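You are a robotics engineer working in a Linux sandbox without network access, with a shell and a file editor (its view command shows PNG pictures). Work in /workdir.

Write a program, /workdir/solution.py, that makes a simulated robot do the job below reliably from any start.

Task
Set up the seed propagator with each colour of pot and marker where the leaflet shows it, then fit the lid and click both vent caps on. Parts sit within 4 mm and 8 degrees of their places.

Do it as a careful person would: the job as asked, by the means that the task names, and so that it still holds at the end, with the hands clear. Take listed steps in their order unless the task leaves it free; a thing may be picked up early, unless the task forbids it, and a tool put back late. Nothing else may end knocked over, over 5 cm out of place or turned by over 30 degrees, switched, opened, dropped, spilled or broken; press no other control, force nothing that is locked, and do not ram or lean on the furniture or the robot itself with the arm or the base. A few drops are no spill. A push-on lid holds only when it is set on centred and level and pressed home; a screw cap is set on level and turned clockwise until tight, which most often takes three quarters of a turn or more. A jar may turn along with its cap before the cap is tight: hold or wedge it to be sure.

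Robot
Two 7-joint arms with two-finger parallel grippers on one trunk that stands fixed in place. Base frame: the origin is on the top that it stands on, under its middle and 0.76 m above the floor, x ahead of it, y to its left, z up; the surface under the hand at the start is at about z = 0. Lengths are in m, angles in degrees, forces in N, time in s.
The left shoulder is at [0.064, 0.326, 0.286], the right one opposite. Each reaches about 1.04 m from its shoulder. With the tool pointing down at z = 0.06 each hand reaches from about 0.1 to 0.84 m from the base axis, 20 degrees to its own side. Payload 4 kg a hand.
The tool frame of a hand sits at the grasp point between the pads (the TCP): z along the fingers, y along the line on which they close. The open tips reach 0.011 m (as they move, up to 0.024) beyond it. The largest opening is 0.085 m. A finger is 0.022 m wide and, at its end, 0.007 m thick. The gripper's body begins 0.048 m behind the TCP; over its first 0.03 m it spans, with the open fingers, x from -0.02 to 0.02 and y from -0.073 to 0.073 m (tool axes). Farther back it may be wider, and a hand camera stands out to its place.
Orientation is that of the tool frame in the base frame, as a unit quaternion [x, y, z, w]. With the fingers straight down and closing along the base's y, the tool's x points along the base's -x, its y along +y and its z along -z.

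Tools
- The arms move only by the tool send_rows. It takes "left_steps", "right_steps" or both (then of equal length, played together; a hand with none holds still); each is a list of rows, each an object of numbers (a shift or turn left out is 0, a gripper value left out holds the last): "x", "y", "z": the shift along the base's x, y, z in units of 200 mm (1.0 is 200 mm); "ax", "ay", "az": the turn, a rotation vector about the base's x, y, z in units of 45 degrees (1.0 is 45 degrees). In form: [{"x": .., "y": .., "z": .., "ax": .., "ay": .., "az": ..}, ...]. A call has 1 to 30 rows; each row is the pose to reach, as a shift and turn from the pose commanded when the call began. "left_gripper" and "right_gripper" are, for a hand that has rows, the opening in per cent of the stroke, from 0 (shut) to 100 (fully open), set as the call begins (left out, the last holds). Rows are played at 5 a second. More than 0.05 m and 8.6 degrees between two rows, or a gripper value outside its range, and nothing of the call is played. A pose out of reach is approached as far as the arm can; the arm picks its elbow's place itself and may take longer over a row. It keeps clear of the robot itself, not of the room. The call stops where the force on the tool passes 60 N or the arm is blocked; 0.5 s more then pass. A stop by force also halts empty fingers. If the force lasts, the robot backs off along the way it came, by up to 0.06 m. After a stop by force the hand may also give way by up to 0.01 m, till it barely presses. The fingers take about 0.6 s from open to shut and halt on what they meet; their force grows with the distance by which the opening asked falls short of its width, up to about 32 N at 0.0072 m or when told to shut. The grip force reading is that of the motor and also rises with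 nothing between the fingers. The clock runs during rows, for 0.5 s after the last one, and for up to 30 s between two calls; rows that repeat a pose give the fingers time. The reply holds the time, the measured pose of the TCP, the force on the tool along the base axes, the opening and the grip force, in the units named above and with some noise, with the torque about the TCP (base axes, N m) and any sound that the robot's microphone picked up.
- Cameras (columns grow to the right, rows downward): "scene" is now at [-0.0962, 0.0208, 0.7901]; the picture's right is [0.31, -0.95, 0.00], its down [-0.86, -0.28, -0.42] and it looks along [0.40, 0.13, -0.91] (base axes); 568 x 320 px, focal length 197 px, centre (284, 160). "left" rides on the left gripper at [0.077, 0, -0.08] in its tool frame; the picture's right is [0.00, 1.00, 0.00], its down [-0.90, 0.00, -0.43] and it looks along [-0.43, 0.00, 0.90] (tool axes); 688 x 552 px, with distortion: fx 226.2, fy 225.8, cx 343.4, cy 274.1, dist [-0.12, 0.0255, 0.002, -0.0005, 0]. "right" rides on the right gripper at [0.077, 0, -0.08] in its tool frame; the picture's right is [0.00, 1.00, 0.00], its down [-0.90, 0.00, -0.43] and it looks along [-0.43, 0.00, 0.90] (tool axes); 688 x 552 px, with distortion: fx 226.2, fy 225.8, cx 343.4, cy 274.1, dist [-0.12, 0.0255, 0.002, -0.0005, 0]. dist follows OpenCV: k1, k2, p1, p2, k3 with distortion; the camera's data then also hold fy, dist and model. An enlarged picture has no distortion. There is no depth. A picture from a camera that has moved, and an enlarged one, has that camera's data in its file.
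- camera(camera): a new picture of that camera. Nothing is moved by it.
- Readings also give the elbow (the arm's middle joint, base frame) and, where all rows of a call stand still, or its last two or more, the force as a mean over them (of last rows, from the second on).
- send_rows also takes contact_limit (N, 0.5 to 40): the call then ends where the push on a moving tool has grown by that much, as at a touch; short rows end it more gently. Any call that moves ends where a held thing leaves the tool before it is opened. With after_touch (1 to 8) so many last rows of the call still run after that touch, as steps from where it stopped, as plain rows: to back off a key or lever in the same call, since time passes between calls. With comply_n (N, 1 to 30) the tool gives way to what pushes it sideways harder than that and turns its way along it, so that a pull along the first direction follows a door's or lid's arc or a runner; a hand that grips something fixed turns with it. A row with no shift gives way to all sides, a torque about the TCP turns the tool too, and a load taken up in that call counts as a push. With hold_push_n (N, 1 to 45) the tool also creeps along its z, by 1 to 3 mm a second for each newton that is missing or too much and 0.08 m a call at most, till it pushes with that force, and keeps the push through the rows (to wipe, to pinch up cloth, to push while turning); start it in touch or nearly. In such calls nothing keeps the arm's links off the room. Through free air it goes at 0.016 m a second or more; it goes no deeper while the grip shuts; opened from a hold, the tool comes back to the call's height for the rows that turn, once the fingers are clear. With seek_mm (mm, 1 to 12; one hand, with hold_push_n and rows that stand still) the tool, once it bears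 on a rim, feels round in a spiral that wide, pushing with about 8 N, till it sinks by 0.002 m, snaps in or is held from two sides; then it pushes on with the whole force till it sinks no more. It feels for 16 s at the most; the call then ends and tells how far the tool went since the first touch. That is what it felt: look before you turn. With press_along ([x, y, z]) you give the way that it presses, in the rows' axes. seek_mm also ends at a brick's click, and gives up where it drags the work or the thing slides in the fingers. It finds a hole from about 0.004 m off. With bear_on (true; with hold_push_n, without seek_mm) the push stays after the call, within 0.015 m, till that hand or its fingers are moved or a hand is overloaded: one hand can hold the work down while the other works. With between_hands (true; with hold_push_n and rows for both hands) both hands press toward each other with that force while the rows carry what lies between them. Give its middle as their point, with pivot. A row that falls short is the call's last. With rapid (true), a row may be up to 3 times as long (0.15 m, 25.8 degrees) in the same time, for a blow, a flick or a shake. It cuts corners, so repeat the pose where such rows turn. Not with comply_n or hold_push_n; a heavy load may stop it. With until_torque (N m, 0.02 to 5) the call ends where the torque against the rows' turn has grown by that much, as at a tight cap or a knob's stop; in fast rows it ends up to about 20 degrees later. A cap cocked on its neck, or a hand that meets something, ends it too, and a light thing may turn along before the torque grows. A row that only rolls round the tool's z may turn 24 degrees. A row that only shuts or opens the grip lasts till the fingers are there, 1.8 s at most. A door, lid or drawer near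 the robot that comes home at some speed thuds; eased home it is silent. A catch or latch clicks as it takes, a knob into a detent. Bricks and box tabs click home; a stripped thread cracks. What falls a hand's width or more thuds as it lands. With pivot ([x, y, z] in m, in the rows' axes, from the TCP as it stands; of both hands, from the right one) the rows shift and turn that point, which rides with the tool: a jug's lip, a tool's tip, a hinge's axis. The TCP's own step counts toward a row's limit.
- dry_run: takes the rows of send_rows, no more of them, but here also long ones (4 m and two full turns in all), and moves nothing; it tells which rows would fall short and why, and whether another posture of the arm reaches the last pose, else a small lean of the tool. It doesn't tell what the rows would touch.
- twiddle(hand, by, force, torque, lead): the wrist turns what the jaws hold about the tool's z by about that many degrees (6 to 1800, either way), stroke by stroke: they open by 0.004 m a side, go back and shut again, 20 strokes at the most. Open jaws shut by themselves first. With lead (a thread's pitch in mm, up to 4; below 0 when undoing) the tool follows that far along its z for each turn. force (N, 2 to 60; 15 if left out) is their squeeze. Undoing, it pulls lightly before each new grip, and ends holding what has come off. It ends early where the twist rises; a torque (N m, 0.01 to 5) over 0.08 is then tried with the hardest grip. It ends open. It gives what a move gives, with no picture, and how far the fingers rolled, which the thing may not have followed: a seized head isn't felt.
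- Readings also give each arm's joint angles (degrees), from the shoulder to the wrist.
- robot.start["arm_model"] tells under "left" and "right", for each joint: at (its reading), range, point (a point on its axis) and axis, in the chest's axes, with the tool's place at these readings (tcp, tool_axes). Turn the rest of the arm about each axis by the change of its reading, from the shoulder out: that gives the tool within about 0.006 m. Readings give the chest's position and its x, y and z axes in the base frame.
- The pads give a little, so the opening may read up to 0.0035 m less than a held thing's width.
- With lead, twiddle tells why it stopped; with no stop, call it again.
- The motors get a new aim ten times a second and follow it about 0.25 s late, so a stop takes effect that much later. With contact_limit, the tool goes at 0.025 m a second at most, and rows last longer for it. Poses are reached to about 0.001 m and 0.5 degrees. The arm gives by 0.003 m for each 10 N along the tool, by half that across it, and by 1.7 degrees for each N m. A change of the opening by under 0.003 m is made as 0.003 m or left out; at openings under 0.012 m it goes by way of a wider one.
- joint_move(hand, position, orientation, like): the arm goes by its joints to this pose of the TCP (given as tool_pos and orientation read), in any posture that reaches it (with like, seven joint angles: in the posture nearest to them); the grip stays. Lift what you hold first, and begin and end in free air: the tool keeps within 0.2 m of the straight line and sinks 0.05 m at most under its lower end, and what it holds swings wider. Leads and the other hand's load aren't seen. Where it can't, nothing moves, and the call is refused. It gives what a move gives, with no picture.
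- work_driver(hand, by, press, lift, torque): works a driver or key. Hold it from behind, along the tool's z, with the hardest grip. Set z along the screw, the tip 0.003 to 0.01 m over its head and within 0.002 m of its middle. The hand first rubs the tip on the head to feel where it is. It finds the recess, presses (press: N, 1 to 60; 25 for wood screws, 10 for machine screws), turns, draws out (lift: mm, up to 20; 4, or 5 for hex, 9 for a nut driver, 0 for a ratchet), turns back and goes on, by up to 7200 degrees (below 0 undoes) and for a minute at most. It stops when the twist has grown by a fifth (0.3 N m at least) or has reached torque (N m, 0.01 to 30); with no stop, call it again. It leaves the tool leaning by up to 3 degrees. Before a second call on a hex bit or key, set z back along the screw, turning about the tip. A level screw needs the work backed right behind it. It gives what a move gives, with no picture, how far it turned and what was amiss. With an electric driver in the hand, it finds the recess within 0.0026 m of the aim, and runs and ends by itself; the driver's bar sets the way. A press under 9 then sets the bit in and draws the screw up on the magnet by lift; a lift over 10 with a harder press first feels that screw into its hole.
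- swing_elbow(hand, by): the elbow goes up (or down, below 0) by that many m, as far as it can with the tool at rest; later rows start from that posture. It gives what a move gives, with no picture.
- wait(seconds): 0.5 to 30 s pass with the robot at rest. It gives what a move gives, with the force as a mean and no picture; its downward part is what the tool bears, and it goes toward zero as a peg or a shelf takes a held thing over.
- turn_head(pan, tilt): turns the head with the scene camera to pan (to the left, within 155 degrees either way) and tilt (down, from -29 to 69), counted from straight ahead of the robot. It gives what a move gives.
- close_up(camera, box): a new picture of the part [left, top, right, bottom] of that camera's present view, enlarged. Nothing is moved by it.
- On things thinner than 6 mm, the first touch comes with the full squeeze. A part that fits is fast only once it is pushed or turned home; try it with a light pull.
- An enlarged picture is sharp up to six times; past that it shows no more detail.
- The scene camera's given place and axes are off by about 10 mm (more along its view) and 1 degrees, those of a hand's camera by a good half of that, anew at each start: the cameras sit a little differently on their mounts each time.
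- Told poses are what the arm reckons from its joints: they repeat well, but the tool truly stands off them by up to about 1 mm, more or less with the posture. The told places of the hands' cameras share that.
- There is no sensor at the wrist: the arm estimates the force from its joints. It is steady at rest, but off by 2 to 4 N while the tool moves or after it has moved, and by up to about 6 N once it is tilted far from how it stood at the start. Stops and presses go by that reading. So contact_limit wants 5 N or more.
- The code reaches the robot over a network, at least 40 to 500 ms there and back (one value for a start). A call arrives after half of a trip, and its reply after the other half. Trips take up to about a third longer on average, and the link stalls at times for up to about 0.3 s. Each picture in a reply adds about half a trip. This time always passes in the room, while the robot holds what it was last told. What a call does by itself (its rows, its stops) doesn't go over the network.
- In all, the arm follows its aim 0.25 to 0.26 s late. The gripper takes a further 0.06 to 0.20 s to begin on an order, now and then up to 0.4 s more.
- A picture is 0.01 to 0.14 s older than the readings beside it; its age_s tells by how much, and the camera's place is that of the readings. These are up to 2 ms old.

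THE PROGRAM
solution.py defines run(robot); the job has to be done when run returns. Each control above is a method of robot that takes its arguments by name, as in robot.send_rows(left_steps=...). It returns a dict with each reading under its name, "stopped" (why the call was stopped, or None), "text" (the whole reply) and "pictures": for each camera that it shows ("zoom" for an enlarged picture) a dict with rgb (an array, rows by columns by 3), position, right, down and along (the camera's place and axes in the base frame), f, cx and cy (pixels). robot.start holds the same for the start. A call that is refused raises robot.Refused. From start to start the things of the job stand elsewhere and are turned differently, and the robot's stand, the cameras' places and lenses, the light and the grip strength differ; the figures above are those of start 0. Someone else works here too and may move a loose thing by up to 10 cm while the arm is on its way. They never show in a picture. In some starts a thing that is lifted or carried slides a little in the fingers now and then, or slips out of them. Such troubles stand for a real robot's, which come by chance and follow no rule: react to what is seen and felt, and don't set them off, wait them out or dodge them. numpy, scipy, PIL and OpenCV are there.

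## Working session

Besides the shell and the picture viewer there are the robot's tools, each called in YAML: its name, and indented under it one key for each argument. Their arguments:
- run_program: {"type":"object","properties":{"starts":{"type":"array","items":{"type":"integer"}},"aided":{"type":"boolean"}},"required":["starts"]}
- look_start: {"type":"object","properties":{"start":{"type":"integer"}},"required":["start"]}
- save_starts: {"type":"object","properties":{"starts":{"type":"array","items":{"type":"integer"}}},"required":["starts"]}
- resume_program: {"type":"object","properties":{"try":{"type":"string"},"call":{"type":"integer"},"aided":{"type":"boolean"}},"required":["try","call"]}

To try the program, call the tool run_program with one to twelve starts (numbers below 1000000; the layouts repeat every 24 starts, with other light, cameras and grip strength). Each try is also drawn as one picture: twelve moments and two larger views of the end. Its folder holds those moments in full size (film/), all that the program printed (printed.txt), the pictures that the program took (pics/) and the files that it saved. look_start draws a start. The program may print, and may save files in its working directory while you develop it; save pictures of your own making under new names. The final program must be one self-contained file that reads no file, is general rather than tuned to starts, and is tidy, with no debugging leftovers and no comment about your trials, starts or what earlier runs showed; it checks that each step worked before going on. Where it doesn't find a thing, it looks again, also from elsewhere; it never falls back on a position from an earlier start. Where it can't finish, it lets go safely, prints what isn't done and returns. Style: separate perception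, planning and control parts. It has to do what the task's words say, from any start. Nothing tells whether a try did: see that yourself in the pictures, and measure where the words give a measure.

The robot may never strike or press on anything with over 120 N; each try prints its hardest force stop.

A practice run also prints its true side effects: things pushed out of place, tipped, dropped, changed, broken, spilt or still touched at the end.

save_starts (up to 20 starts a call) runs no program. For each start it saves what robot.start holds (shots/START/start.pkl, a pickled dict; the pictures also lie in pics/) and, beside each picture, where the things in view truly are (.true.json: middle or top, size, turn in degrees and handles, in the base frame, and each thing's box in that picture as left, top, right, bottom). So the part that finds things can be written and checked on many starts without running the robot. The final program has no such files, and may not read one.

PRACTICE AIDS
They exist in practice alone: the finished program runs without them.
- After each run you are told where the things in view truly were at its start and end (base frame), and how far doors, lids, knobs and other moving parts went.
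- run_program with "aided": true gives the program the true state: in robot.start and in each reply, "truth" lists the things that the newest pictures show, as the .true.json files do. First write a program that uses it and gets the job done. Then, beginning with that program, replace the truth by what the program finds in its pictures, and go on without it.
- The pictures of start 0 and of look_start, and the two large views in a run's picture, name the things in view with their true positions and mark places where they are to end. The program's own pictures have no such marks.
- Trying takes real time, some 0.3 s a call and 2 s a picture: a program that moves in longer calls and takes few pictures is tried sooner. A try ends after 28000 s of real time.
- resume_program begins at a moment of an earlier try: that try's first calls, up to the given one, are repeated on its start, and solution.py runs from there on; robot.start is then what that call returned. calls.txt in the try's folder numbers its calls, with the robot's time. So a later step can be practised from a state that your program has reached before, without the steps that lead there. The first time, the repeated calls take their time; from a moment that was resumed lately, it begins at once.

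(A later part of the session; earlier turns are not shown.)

View /tmp/ov0.png

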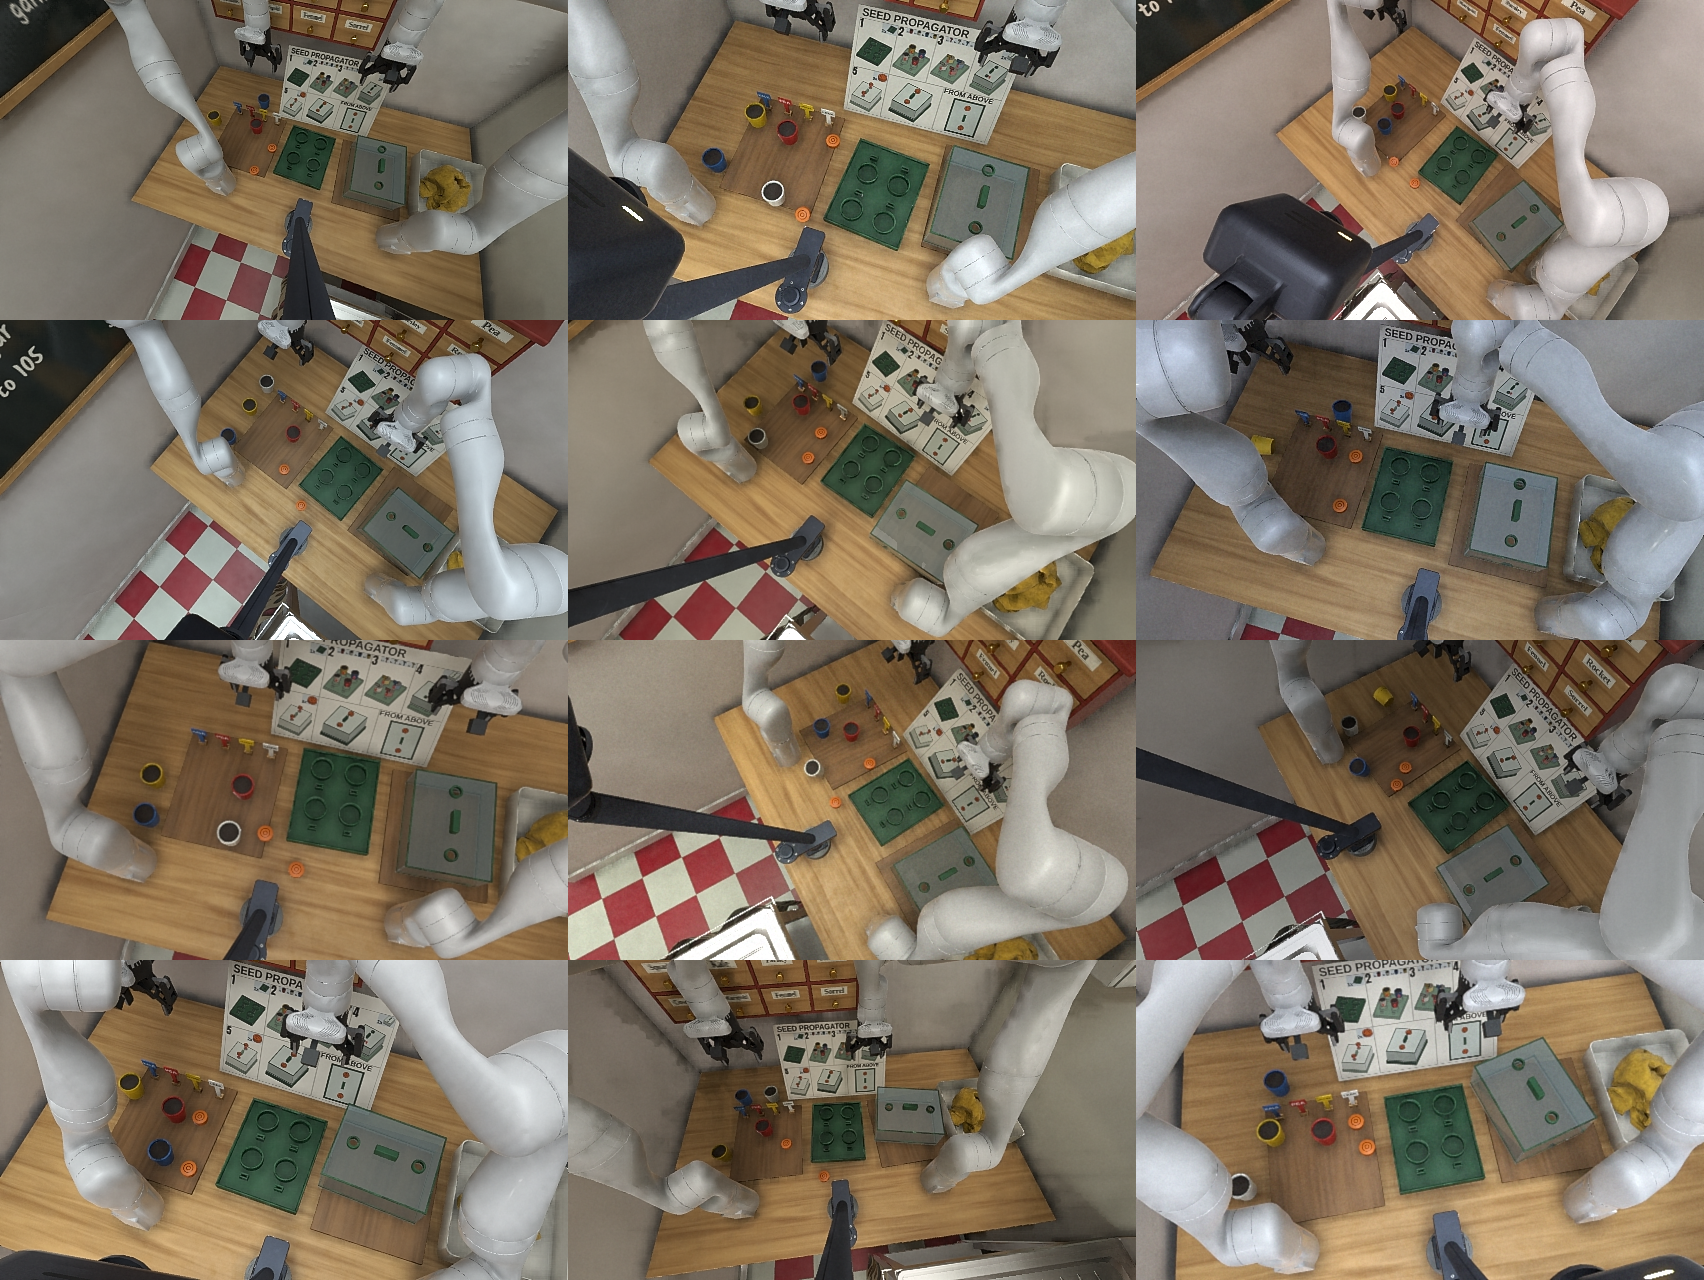

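View /tmp/ov1.png

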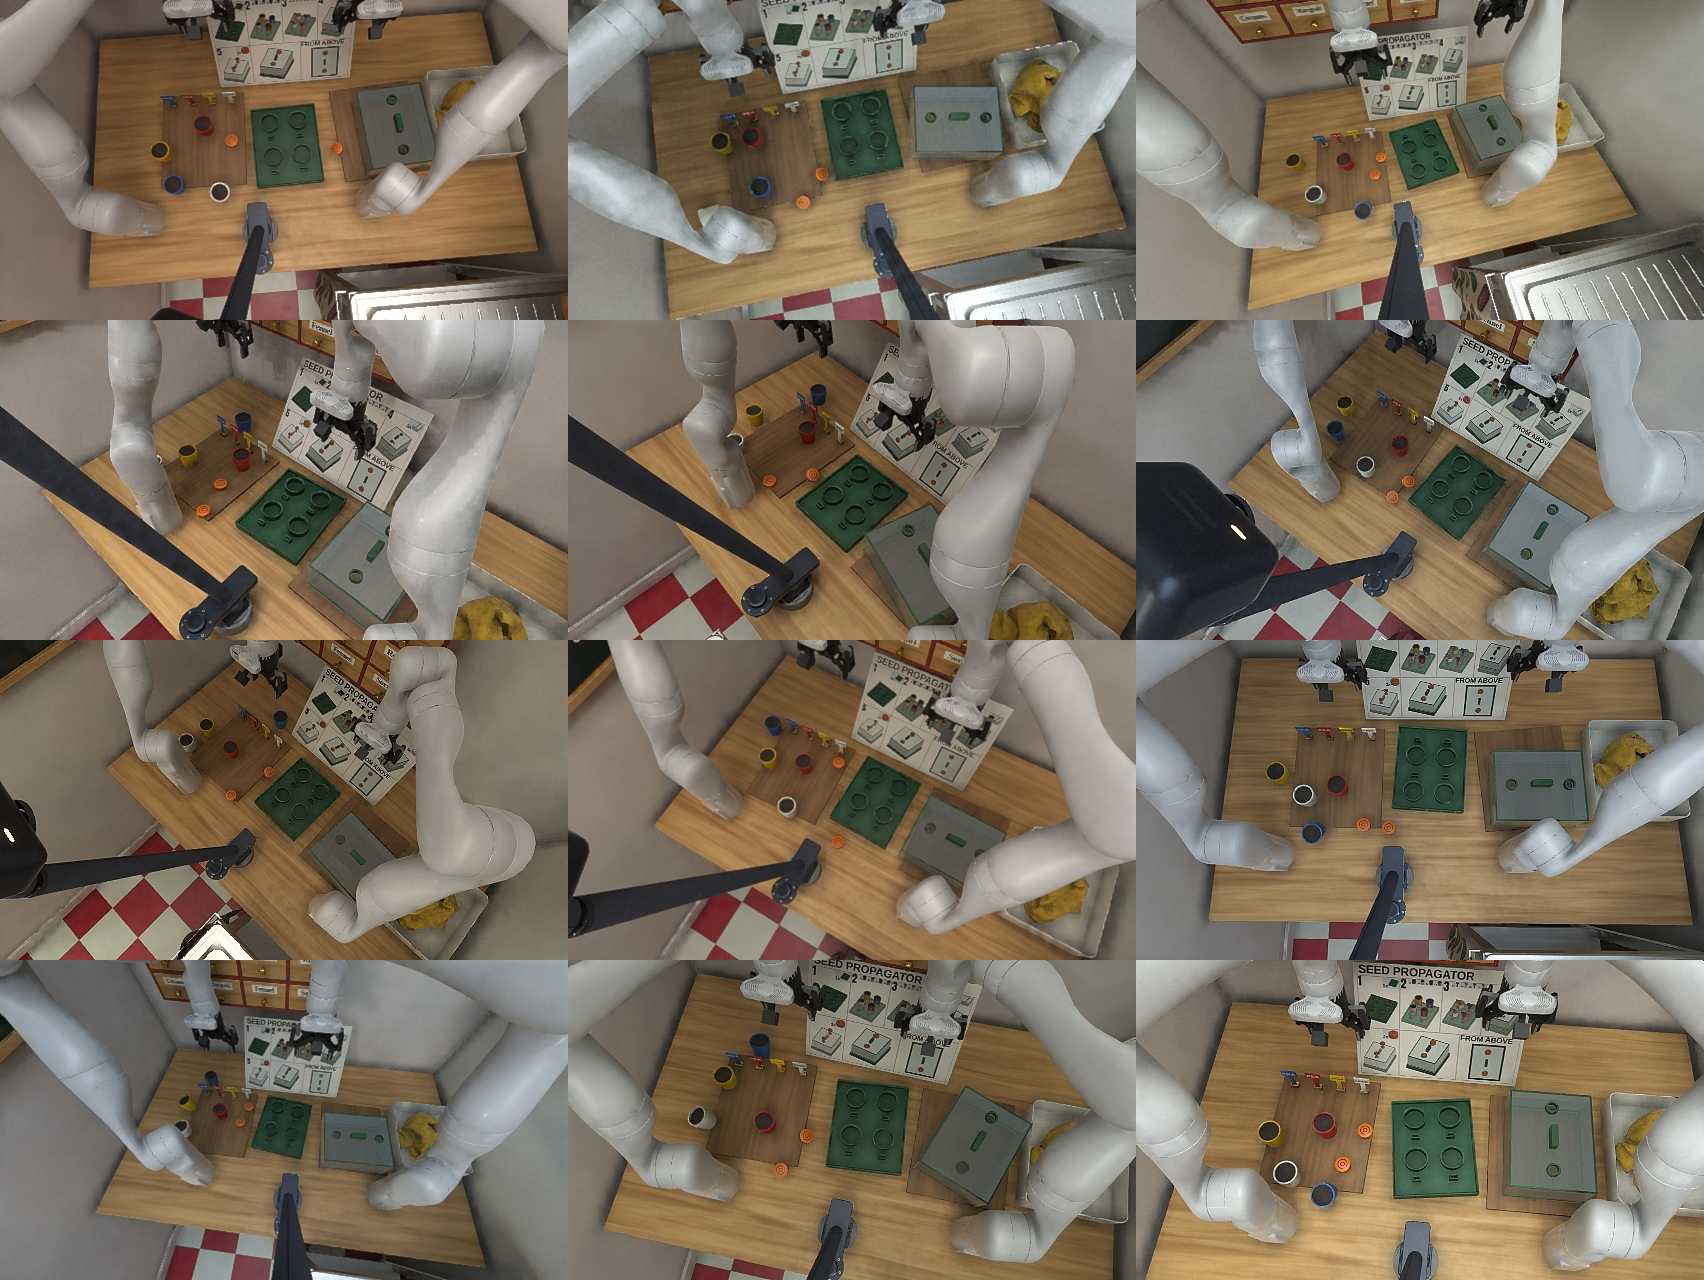

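```bash
cd /workdir; cat > /tmp/ov2.py <<'E'
import pickle,json,numpy as np,cv2
for s in range(24):
    th={}
    for c in ['scene','left','right']:
        for t in json.load(open(f'shots/{s}/pics/000_{c}.true.json'))['things']:
            th[(t['name'],tuple(t['centre']))]=t
    out=[]
    for k in sorted(th):
        t=th[k]
        n=t['name']
        if 'drawer' in n and 'fennel' not in n: continue
        if 'marker' in n and not n.startswith(('kale','leek')): continue
        n=n.replace(' seed pot','').replace(' plant marker','').replace('propagator ','').replace('vent ','')
        c=t['centre']
        out.append(f"{n}({c[0]*1000:.0f},{c[1]*1000:.0f},{c[2]*1000:.0f}"+(f";{t['yaw']:.0f}" if 'yaw' in t and n in('base','lid','leaflet','kale') or t.get('tilt') else '')+(f" TILT{t['tilt']}" if t.get('tilt') else '')+")")
    print(s,' '.join(out))
E
python3 /tmp/ov2.py
```

```text
0 blue(492,320,27) fennel drawer(603,148,376) kale(400,408,50;-90) leek(400,222,50) base(284,50,17;-93) lid(276,-226,74;-88) red(340,297,37) cap(147,233,18) cap(269,199,18) white(167,412,37) yellow(326,499,27)
1 blue(186,332,27) fennel drawer(603,-2,376) kale(390,265,50;-90) leaflet(558,-150,133;-89) leek(392,79,50) base(238,-109,17;85) lid(260,-351,74;88) red(319,172,37) cap(121,58,16;117 TILT27) cap(342,51,18) white(142,141,37) yellow(344,277,37)
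2 blue(207,391,37) fennel drawer(603,198,376) kale(394,484,50;-89) leaflet(553,111,133;-91) leek(397,298,50) base(302,81,17;-85) lid(253,-208,74;81) red(292,404,37) cap(130,149,8) cap(134,267,15;-73 TILT25) white(173,502,37) yellow(329,488,37)
3 blue(159,427,27) fennel drawer(603,98,376) kale(400,358,50;-90) leek(400,172,50) base(293,1,17;-93) lid(257,-279,74;176) red(312,238,37) cap(121,55,8) cap(189,186,18) white(415,445,27) yellow(301,438,27)
4 blue(487,346,27) fennel drawer(603,98,376) kale(400,358,50;-90) leaflet(556,-26,133;-92) leek(400,172,50) base(304,-5,17;-88) lid(231,-251,74;-177) red(344,305,37) cap(215,173,18) cap(310,196,18) white(164,338,37) yellow(246,441,27)
5 blue(455,365,32;89 TILT17) fennel drawer(603,198,376) kale(400,458,50;-90) leaflet(555,62,133;-88) leek(400,272,50) base(268,108,17;-88) lid(266,-169,74;-88) red(334,366,37) cap(186,281,18) cap(337,286,18) white(164,487,37) yellow(296,552,25;17 TILT84)
6 blue(171,334,27) fennel drawer(603,-2,376) kale(400,258,50;-90) leaflet(564,-120,133;-91) leek(400,72,50) base(320,-111,17;-88) lid(294,-380,74;-88) red(293,118,37) seed pot board(285,165,12) cap(127,-55,8) cap(196,39,18) white(170,120,37) yellow(274,350,27)
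7 blue(206,342,37) fennel drawer(603,98,376) kale(400,358,50;-90) leaflet(551,-10,133;-90) leek(400,172,50) base(300,-4,17;-87) lid(287,-277,74;-90) red(289,280,37) seed pot board(285,265,12) cap(123,91,8) cap(290,153,18) white(116,221,32;140 TILT18) yellow(342,437,27)
8 blue(114,203,32;113 TILT17) fennel drawer(603,48,376) kale(390,322,50;-85) leek(405,137,50) base(318,-64,17;-84) lid(257,-299,74;89) red(314,212,37) cap(187,96,18) cap(242,134,18) white(158,365,27) yellow(319,411,26;163 TILT83)
9 blue(191,336,37) fennel drawer(603,198,376) kale(393,456,50;-91) leek(390,270,50) base(283,84,17;-92) lid(320,-169,74;175) red(307,354,37) seed pot board(277,365,12) cap(179,265,18) cap(316,293,18) white(108,441,32;-154 TILT17) yellow(337,489,37)
10 blue(483,370,27) fennel drawer(603,99,376) kale(400,358,50;-90) leaflet(558,-22,133;-92) leek(400,172,50) base(291,-8,17;-94) lid(300,-278,74;-11) red(322,271,37) cap(117,58,8) cap(256,191,18) white(487,254,27) yellow(241,422,27)
11 blue(473,351,27) fennel drawer(603,98,376) kale(387,354,50;-89) leaflet(565,-10,133;-90) leek(391,168,50) base(273,-12,17;-89) lid(311,-255,74;106) red(317,243,37) seed pot board(274,259,12) cap(271,148,18) cap(341,167,18) white(217,443,27) yellow(336,368,37)
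12 blue(150,239,37) fennel drawer(603,-2,376) kale(413,251,50;-91) leek(409,65,50) base(254,-95,17;-89) lid(261,-411,74;-86) red(326,150,37) cap(229,-249,15;107 TILT24) cap(279,72,18) white(125,108,32;-113 TILT17) yellow(255,279,37)
13 blue(185,298,37) fennel drawer(603,98,376) kale(400,358,50;-90) leaflet(565,-10,133;-90) leek(400,172,50) base(295,-10,17;-90) lid(259,-271,74;-11) red(333,303,37) cap(128,192,16;74 TILT27) cap(196,129,16;-101 TILT28) white(138,451,25;-146 TILT84) yellow(336,391,37)
14 blue(93,129,33;-107 TILT19) fennel drawer(603,-2,376) kale(379,254,50;-91) leaflet(562,-140,133;-91) leek(374,68,50) base(274,-113,17;97) lid(282,-367,74;95) red(280,174,37) cap(215,78,18) cap(281,48,18) white(175,282,37) yellow(321,357,27)
15 blue(474,436,27) fennel drawer(603,198,376) kale(400,458,50;-90) leek(400,272,50) base(305,74,17;-85) lid(285,-185,74;-90) red(340,306,37) cap(144,262,18) cap(241,298,18) white(148,488,37) yellow(245,445,37)
16 blue(483,472,27) fennel drawer(603,198,376) kale(400,458,50;-90) leaflet(565,90,133;-90) leek(400,272,50) base(282,88,17;-88) lid(253,-184,74;164) red(337,351,37) seed pot board(285,365,12) cap(145,293,18) cap(253,229,16;-111 TILT29) white(142,458,37) yellow(263,535,27)
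17 blue(229,419,27) fennel drawer(603,98,376) kale(408,357,50;-88) leaflet(565,-10,133;-90) leek(415,171,50) base(291,-26,17;-94) lid(285,-285,74;-90) red(303,206,37) cap(155,131,15;-62 TILT24) cap(225,120,15;-5 TILT26) white(181,251,37) yellow(324,457,27)
18 blue(473,247,27) fennel drawer(603,99,376) kale(387,365,50;-89) leek(388,179,50) base(286,-14,17;-92) lid(240,-297,74;174) red(248,289,37) cap(127,168,18) cap(287,134,16;-40 TILT27) white(159,437,27) yellow(255,429,27)
19 blue(368,351,27) fennel drawer(603,-2,376) kale(387,283,50;-87) leek(397,97,50) base(299,-87,17;-92) lid(262,-346,74;179) red(289,175,37) cap(121,-46,8) cap(356,84,18) white(135,141,37) yellow(251,290,37)
20 blue(120,223,32;20 TILT19) kale(403,264,50;-91) leaflet(565,-110,133;-90) leek(401,78,50) lid board(287,-369,5) base(310,-96,17;86) lid(236,-380,74;0) red(247,163,37) seed pot board(287,172,12) cap(135,21,8) cap(142,91,18) white(218,253,37) yellow(287,339,27)
21 blue(479,406,27) fennel drawer(603,148,376) kale(400,408,50;-90) leek(400,222,50) base(292,51,17;-97) lid(230,-222,74;2) red(307,316,37) cap(278,229,18) cap(357,210,18) white(212,442,37) yellow(333,468,32;-29 TILT15)
22 blue(456,327,32;-58 TILT16) fennel drawer(603,98,376) kale(396,378,50;-87) leaflet(561,-13,133;-92) leek(405,192,50) base(290,-23,17;-85) lid(278,-295,74;-112) red(235,250,37) cap(126,183,14;111 TILT19) cap(228,139,15;13 TILT26) white(214,424,32;-126 TILT19) yellow(340,395,37)
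23 blue(131,224,33;-104 TILT20) fennel drawer(603,99,376) kale(416,359,50;-91) leaflet(565,-10,133;-90) leek(411,173,50) base(276,-18,17;-82) lid(285,-285,74;-90) red(297,252,37) seed pot board(299,269,12) cap(209,198,18) cap(301,156,18) white(166,319,37) yellow(263,380,37)
```

```bash
mkdir -p /workdir/dev; cd /workdir; cat > dev/lib0.py <<'E'
import numpy as np, pickle, time
from scipy.spatial.transform import Rotation as Rot
DOWN=np.array([[-1.,0,0],[0,1,0],[0,0,-1]])
def Rz(a): return Rot.from_euler('z',a,degrees=True).as_matrix()
def Ry(a): return Rot.from_euler('y',a,degrees=True).as_matrix()
def Rx(a): return Rot.from_euler('x',a,degrees=True).as_matrix()
class Arm:
    def __init__(s,robot,hand):
        s.r=robot;s.h=hand
        s.p=np.array(robot.start[hand+'_tool_pos'],float)
        s.R=Rot.from_quat(robot.start[hand+'_orientation']).as_matrix()
    def go(s,p=None,R=None,grip=None,step=0.04,astep=8,hold=1,**kw):
        p=s.p if p is None else np.array(p,float); R=s.R if R is None else R
        d=p-s.p; rv=Rot.from_matrix(R@s.R.T).as_rotvec(degrees=True)
        n=max(1,int(np.ceil(max(np.linalg.norm(d)/step,np.linalg.norm(rv)/astep))))
        if n+hold>30:
            s.go(s.p+d/2,Rot.from_rotvec(rv/2,degrees=True).as_matrix()@s.R,grip,step,astep,0,**kw)
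            return s.go(p,R,grip,step,astep,hold,**kw)
        rows=[]
        for i in list(range(1,n+1))+[n]*hold:
            f=i/n
            rows.append(dict(zip(['x','y','z','ax','ay','az'],[float(v) for v in list(d*f/0.2)+list(rv*f/45)])))
        a={s.h+'_steps':rows}
        if grip is not None: a[s.h+'_gripper']=grip
        r=s.r.send_rows(**a,**kw)
        if r['stopped']:
            s.p=np.array(r[s.h+'_tool_pos']);s.R=Rot.from_quat(r[s.h+'_orientation']).as_matrix()
        else: s.p=p;s.R=R
        print(s.h,'go',np.round(p,4),'->',r[s.h+'_tool_pos'],r['stopped'],'F',r[s.h+'_ft_force'],'w',r[s.h+'_grip_width'],r[s.h+'_finger_force'],'J',r[s.h+'_joint angles'],list(r.get('pictures',{})),r['clock'])
        return r
E
cat dev/lib0.py > solution.py; cat >> solution.py <<'E'
def run(robot):
    L=Arm(robot,'left');R=Arm(robot,'right')
    out=[]
    def snap(c,box=None):
        r=robot.camera(camera=c) if box is None else robot.close_up(camera=c,box=box)
        out.append(r); return r
    print([k for k in dir(robot) if not k.startswith('_')])
    r=R.go([0.40,-0.25,0.32]); print(r['text'])
    r=L.go([0.40,0.08,0.22],Ry(-25)@DOWN)
    r=snap('left'); print(r['text'])
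    r=snap('left',[150,0,550,330]); print(r['text'])
    r=L.go([0.46,0.08,0.16],Ry(-35)@DOWN)
    snap('left')
    snap('left',[200,50,500,300])
    L.go([0.30,0.05,0.2],DOWN)
    snap('left')
    L.go([0.30,0.05,0.13],DOWN)
    snap('left')
    snap('left',[200,0,500,250])
    L.go([0.30,0.31,0.2],DOWN)
    snap('left')
    L.go([0.34,0.31,0.14],Ry(-20)@DOWN)
    snap('left')
    snap('left',[200,50,500,300])
    R.go([0.28,-0.226,0.27])
    snap('right')
    snap('right',[150,0,550,330])
    pickle.dump(out,open('out.pkl','wb'))
E
```

```text
(no output)
```

run_program:
  starts: [0]
  aided: true

```text
start 0: the program ran to its end; ended at 16 s after 20 calls; force stops 0; side effects: none; picture: runs/004_start0/film.png
truly, at the start (base frame, m): propagator base middle [0.284, 0.05, 0.017], turned -93.0 degrees; yellow seed pot middle [0.326, 0.499, 0.027], turned 79.0 degrees; lettuce plant marker middle [0.4, 0.284, 0.05], turned -90.0 degrees; blue seed pot middle [0.492, 0.32, 0.027], turned -71.0 degrees; kale plant marker middle [0.4, 0.408, 0.05], turned -90.0 degrees; white seed pot middle [0.167, 0.412, 0.037], turned -88.0 degrees; leek plant marker middle [0.4, 0.222, 0.05], turned -90.0 degrees; red seed pot middle [0.34, 0.297, 0.037], turned 35.0 degrees; pea plant marker middle [0.4, 0.346, 0.05], turned -90.0 degrees; propagator lid middle [0.276, -0.226, 0.074], turned -88.0 degrees; vent cap middle [0.147, 0.233, 0.018], turned -15.0 degrees; vent cap middle [0.269, 0.199, 0.018], turned 114.0 degrees; marigold drawer middle [0.603, 0.291, 0.376], slid to 0.0 (shut 0.0, open 0.1); sorrel drawer middle [0.603, 0.005, 0.376], slid to 0.0 (shut 0.0, open 0.1); cosmos drawer middle [0.603, 0.434, 0.376], slid to 0.0 (shut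 0.0, open 0.1); fennel drawer middle [0.603, 0.148, 0.376], slid to 0.0 (shut 0.0, open 0.1)
truly, at the end (base frame, m): propagator base middle [0.284, 0.05, 0.017], turned -93.0 degrees; yellow seed pot middle [0.326, 0.499, 0.027], turned 79.0 degrees; lettuce plant marker middle [0.4, 0.284, 0.05], turned -90.0 degrees; blue seed pot middle [0.492, 0.32, 0.027], turned -71.0 degrees; kale plant marker middle [0.4, 0.408, 0.05], turned -90.0 degrees; white seed pot middle [0.167, 0.412, 0.037], turned -88.0 degrees; leek plant marker middle [0.4, 0.222, 0.05], turned -90.0 degrees; red seed pot middle [0.34, 0.297, 0.037], turned 35.0 degrees; pea plant marker middle [0.4, 0.346, 0.05], turned -90.0 degrees; propagator lid middle [0.276, -0.226, 0.074], turned -88.0 degrees; vent cap middle [0.147, 0.233, 0.018], turned -15.0 degrees; vent cap middle [0.269, 0.199, 0.018], turned 114.0 degrees; seed pot board middle [0.285, 0.315, 0.012], turned -90.0 degrees; lid board middle [0.276, -0.226, 0.005], turned -88.0 degrees; marigold drawer middle [0.603, 0.291, 0.376], slid to 0.0 (shut 0.0, open 0.1); leaflet middle [0.555, 0.025, 0.133], turned -88.0 degrees
truly, parts that move: marigold drawer slides from 0 (shut) to 100 (open) mm: 0 at the start, 0 to 0 on the way, 0 at the end; sorrel drawer slides from 0 (shut) to 100 (open) mm: 0 at the start, 0 to 0 on the way, 0 at the end; cosmos drawer slides from 0 (shut) to 100 (open) mm: 0 at the start, 0 to 0 on the way, 0 at the end; fennel drawer slides from 0 (shut) to 100 (open) mm: 0 at the start, 0 to 0 on the way, 0 at the end
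['Refused', 'start']
right go [ 0.4  -0.25  0.32] -> [0.3998, -0.2505, 0.3199] None F [0.6, 1.1, -0.3] w 0.0851 0.2 J [-13.1, 7.7, -29.7, 97.0, 3.9, 76.4, 162.7] [] 1.6
clock: 1.6
left_tool_pos: [0.4574, 0.293, 0.2651]
left_orientation: [0.0, 1.0, 0.0, 0.0]
left_ft_force: [-0.1, 0.0, -0.2]
left_moment: [0.0, 0.01, 0.09]
left_grip_width: 0.0851
left_finger_force: 0.0
left_joint angles: [133.1, -50.4, 80.0, 98.8, 49.4, 92.0, 123.8]
left_elbow: [0.2871, 0.5561, 0.5589]
right_tool_pos: [0.3998, -0.2505, 0.3199]
right_orientation: [-0.001, 1.0, 0.0, 0.0]
right_ft_force: [0.6, 1.1, -0.3]
right_moment: [-0.35, 0.07, 0.13]
right_grip_width: 0.0851
right_finger_force: 0.2
right_joint angles: [-13.1, 7.7, -29.7, 97.0, 3.9, 76.4, 162.7]
right_elbow: [0.11, -0.348, 0.7031]
right joints allow a turn about the tool's z of: [340.0, -10.0]
chest position: [0.0001, 0.0001, 0.2859]
chest axes: [[1.0, -0.0001, 0.0], [0.0001, 1.0, 0.0], [0.0, 0.0, 1.0]]
head pan, tilt: [18.0, 65.0]
left go [0.4  0.08 0.22] -> [0.4001, 0.0799, 0.2202] None F [0.3, 0.0, 0.6] w 0.0851 0.0 J [169.3, -33.2, 95.8, 119.4, 65.5, 66.4, 75.9] [] 3.6
taken
1.43 times; it has an f, cx and cy of its own
left go [0.46 0.08 0.16] -> [0.4596, 0.0799, 0.1602] None F [0.0, -0.2, 1.3] w 0.0851 0.1 J [175.1, -53.3, 96.7, 125.5, 93.9, 81.0, 58.5] [] 5.4
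left go [0.3  0.05 0.2 ] -> [0.2996, 0.0503, 0.2004] None F [0.5, -0.2, 1.0] w 0.0851 0.1 J [175.1, -54.9, 80.8, 111.7, 54.3, 84.7, 72.1] [] 7.4
left go [0.3  0.05 0.13] -> [0.3019, 0.0504, 0.1662] None F [-0.3, -0.7, 1.3] w 0.0851 0.0 J [175.3, -52.7, 88.6, 115.1, 55.4, 75.8, 73.1] [] 8.5
left go [0.3  0.31 0.2 ] -> [0.3006, 0.2822, 0.2327] stopped in row 8 (left hand): the arm was blocked (upper arm on something outside); the commanded pose is now the measured one F [-0.2, 0.1, 0.4] w 0.0851 0.1 J [128.3, -56.8, 55.7, 126.4, 44.5, 92.5, 94.0] [] 11.8
left go [0.34 0.31 0.14] -> [0.3341, 0.3049, 0.1593] stopped in row 4 (left hand): the arm was blocked (upper arm on something outside); the commanded pose is now the measured one F [-0.1, 1.0, 0.7] w 0.0851 0.0 J [127.3, -58.9, 60.7, 145.0, 66.5, 82.4, 81.7] [] 13.5
right go [ 0.28  -0.226  0.27 ] -> [0.2799, -0.2263, 0.2699] None F [-1.3, -0.9, 0.2] w 0.0851 0.1 J [-11.1, -6.4, -31.8, 118.7, -3.6, 66.8, 161.0] [] 15.3
```

```bash
cd /workdir; ls -R runs/004_start0 | head -80; cat runs/004_start0/calls.txt
```

```text
runs/004_start0:
calls.txt
film
film.png
out.pkl
pics
printed.txt
solution.py

runs/004_start0/film:
00_0s.png
01_0s.png
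02_5s.png
03_5s.png
04_5s.png
05_5s.png
06_12s.png
07_12s.png
08_12s.png
09_12s.png
10_16s.png
11_16s.png

runs/004_start0/pics:
000_left.json
000_left.png
000_right.json
000_right.png
000_scene.json
000_scene.png
003_left.json
003_left.png
004_zoom.json
004_zoom.png
007_left.json
007_left.png
008_zoom.json
008_zoom.png
010_left.json
010_left.png
012_left.json
012_left.png
013_zoom.json
013_zoom.png
016_left.json
016_left.png
018_left.json
018_left.png
019_zoom.json
019_zoom.png
021_right.json
021_right.png
022_zoom.json
022_zoom.png
1 1.6 s send_rows
2 3.6 s send_rows
3 3.6 s camera
4 3.8 s close_up
5 5.4 s send_rows
6 5.5 s camera
7 5.6 s close_up
8 7.4 s send_rows
9 7.5 s camera
10 8.5 s send_rows
11 8.6 s camera
12 8.7 s close_up
13 11.8 s send_rows
14 11.8 s camera
15 13.5 s send_rows
16 13.5 s camera
17 13.7 s close_up
18 15.3 s send_rows
19 15.4 s camera
20 15.5 s close_up
```

View /workdir/runs/004_start0/film.png

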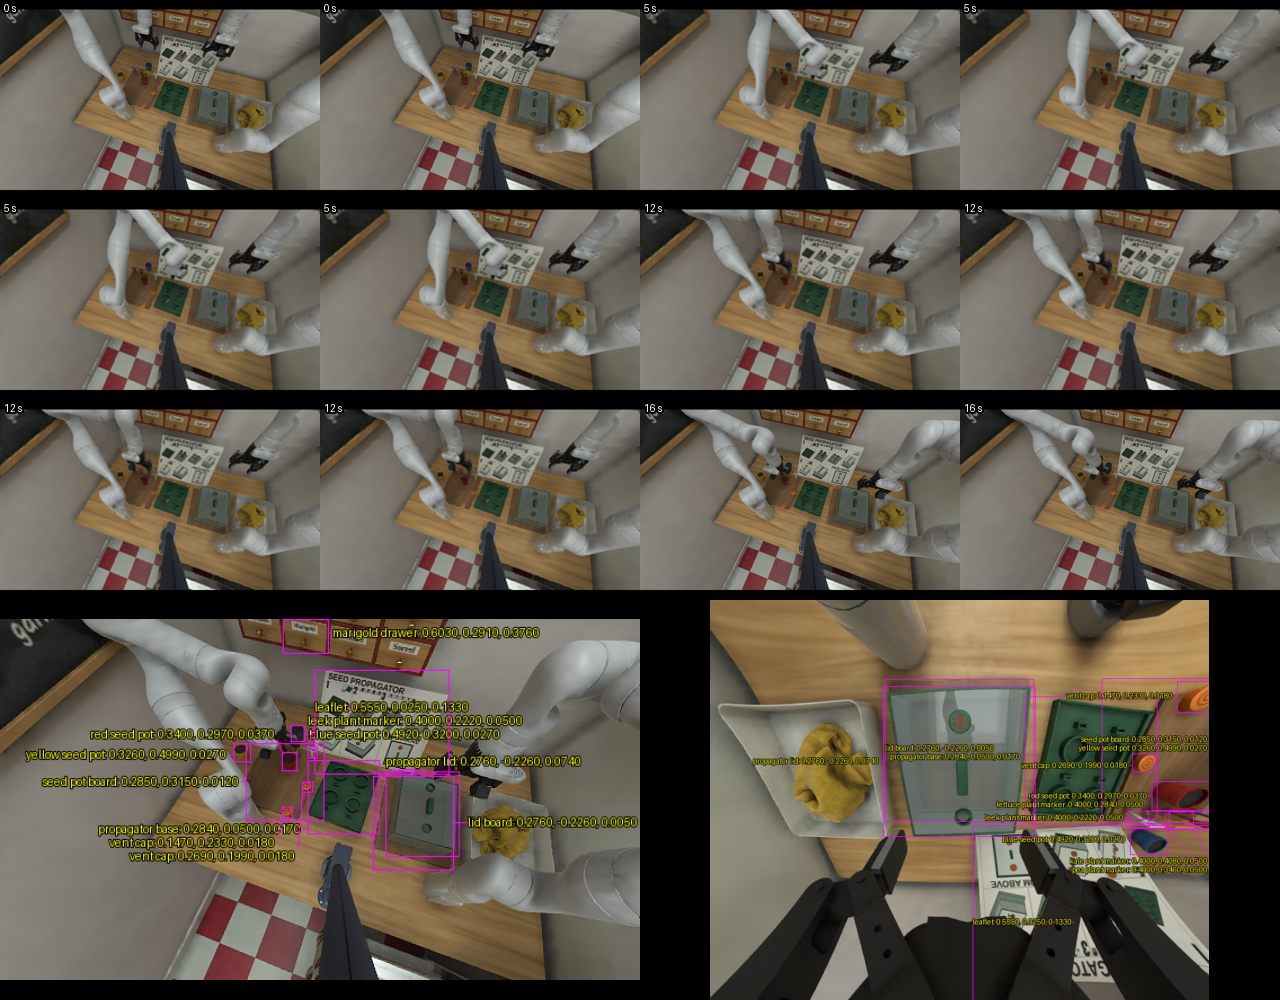

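```bash
cd /workdir/runs/004_start0/pics; python3 -c "
import cv2,numpy as np
a=[cv2.rotate(cv2.imread(f),cv2.ROTATE_180) for f in ['003_left.png','007_left.png']]
cv2.imwrite('/tmp/a.png',np.hstack(a))
for f in ['004_zoom','008_zoom','013_zoom','019_zoom','022_zoom']: print(cv2.imread(f+'.png').shape, open(f+'.json').read())
a=cv2.rotate(cv2.imread('008_zoom.png'),cv2.ROTATE_180)
cv2.imwrite('/tmp/b.png',cv2.resize(a,None,fx=2,fy=2,interpolation=cv2.INTER_CUBIC))
"
```

```text
(548, 688, 3) {"position": [0.2964, 0.0797, 0.2598], "right": [0.001, 1.0, 0.002], "down": [0.6348, -0.0022, 0.7727], "along": [0.7727, 0.0005, -0.6348], "f": 323.1, "cx": 333.0, "cy": 459.6, "age_s": 0.032}
(548, 688, 3) {"position": [0.3505, 0.0804, 0.1818], "right": [0.0049, 1.0, 0.0021], "down": [0.4964, -0.0042, 0.868], "along": [0.868, -0.0032, -0.4964], "f": 426.5, "cx": 328.1, "cy": 496.2, "age_s": 0.048}
(548, 688, 3) {"position": [0.2241, 0.0505, 0.2458], "right": [-0.0053, 0.9999, -0.0073], "down": [0.901, 0.0079, 0.4338], "along": [0.4339, -0.0043, -0.901], "f": 415.3, "cx": 329.0, "cy": 592.1, "age_s": 0.033}
(548, 688, 3) {"position": [0.2367, 0.3054, 0.2129], "right": [0.0176, 0.9998, 0.0158], "down": [0.7364, -0.0237, 0.6762], "along": [0.6763, -0.0003, -0.7366], "f": 426.5, "cx": 328.1, "cy": 496.2, "age_s": 0.024}
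(548, 688, 3) {"position": [0.202, -0.2258, 0.3493], "right": [0.0004, 1.0, 0.0008], "down": [0.9034, -0.0006, 0.4289], "along": [0.4289, 0.0006, -0.9033], "f": 323.1, "cx": 333.0, "cy": 459.6, "age_s": 0.036}
```

View /tmp/a.png

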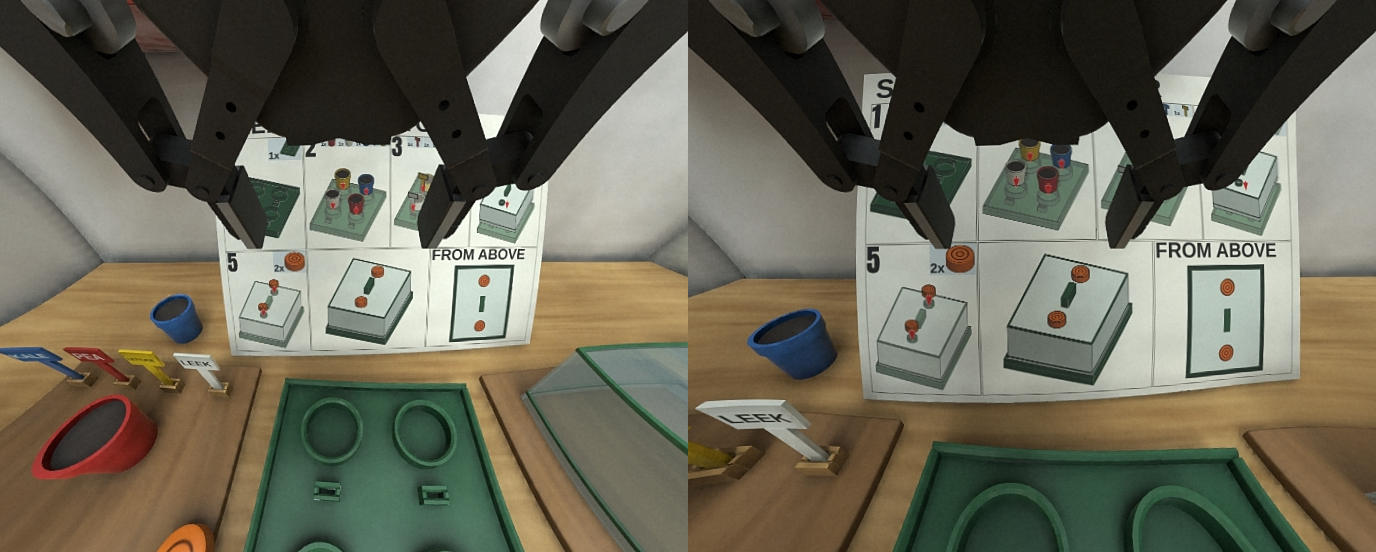

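View /tmp/b.png

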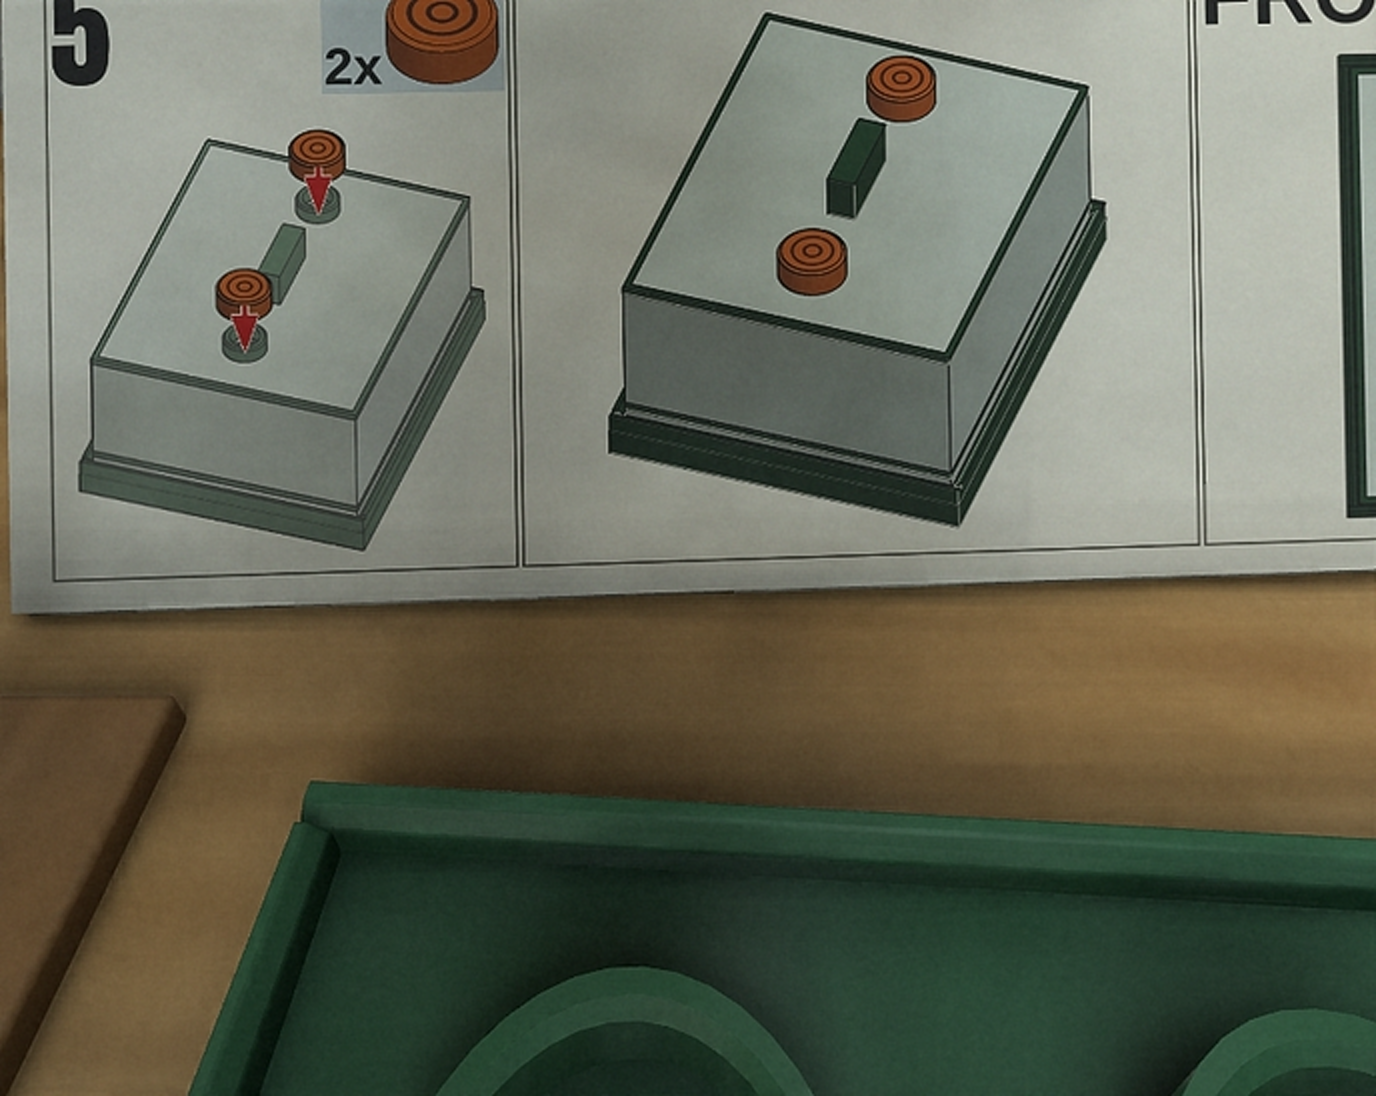

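```bash
cd /workdir/runs/004_start0/pics; python3 -c "
import cv2,numpy as np
r=lambda f:cv2.resize(cv2.rotate(cv2.imread(f+'.png'),cv2.ROTATE_180),(688,552))
cv2.imwrite('/tmp/a.png',np.vstack([np.hstack([r('010_left'),r('013_zoom'),r('016_left')]),np.hstack([r('019_zoom'),r('021_right'),r('022_zoom')])]))
"
```

```text
(no output)
```

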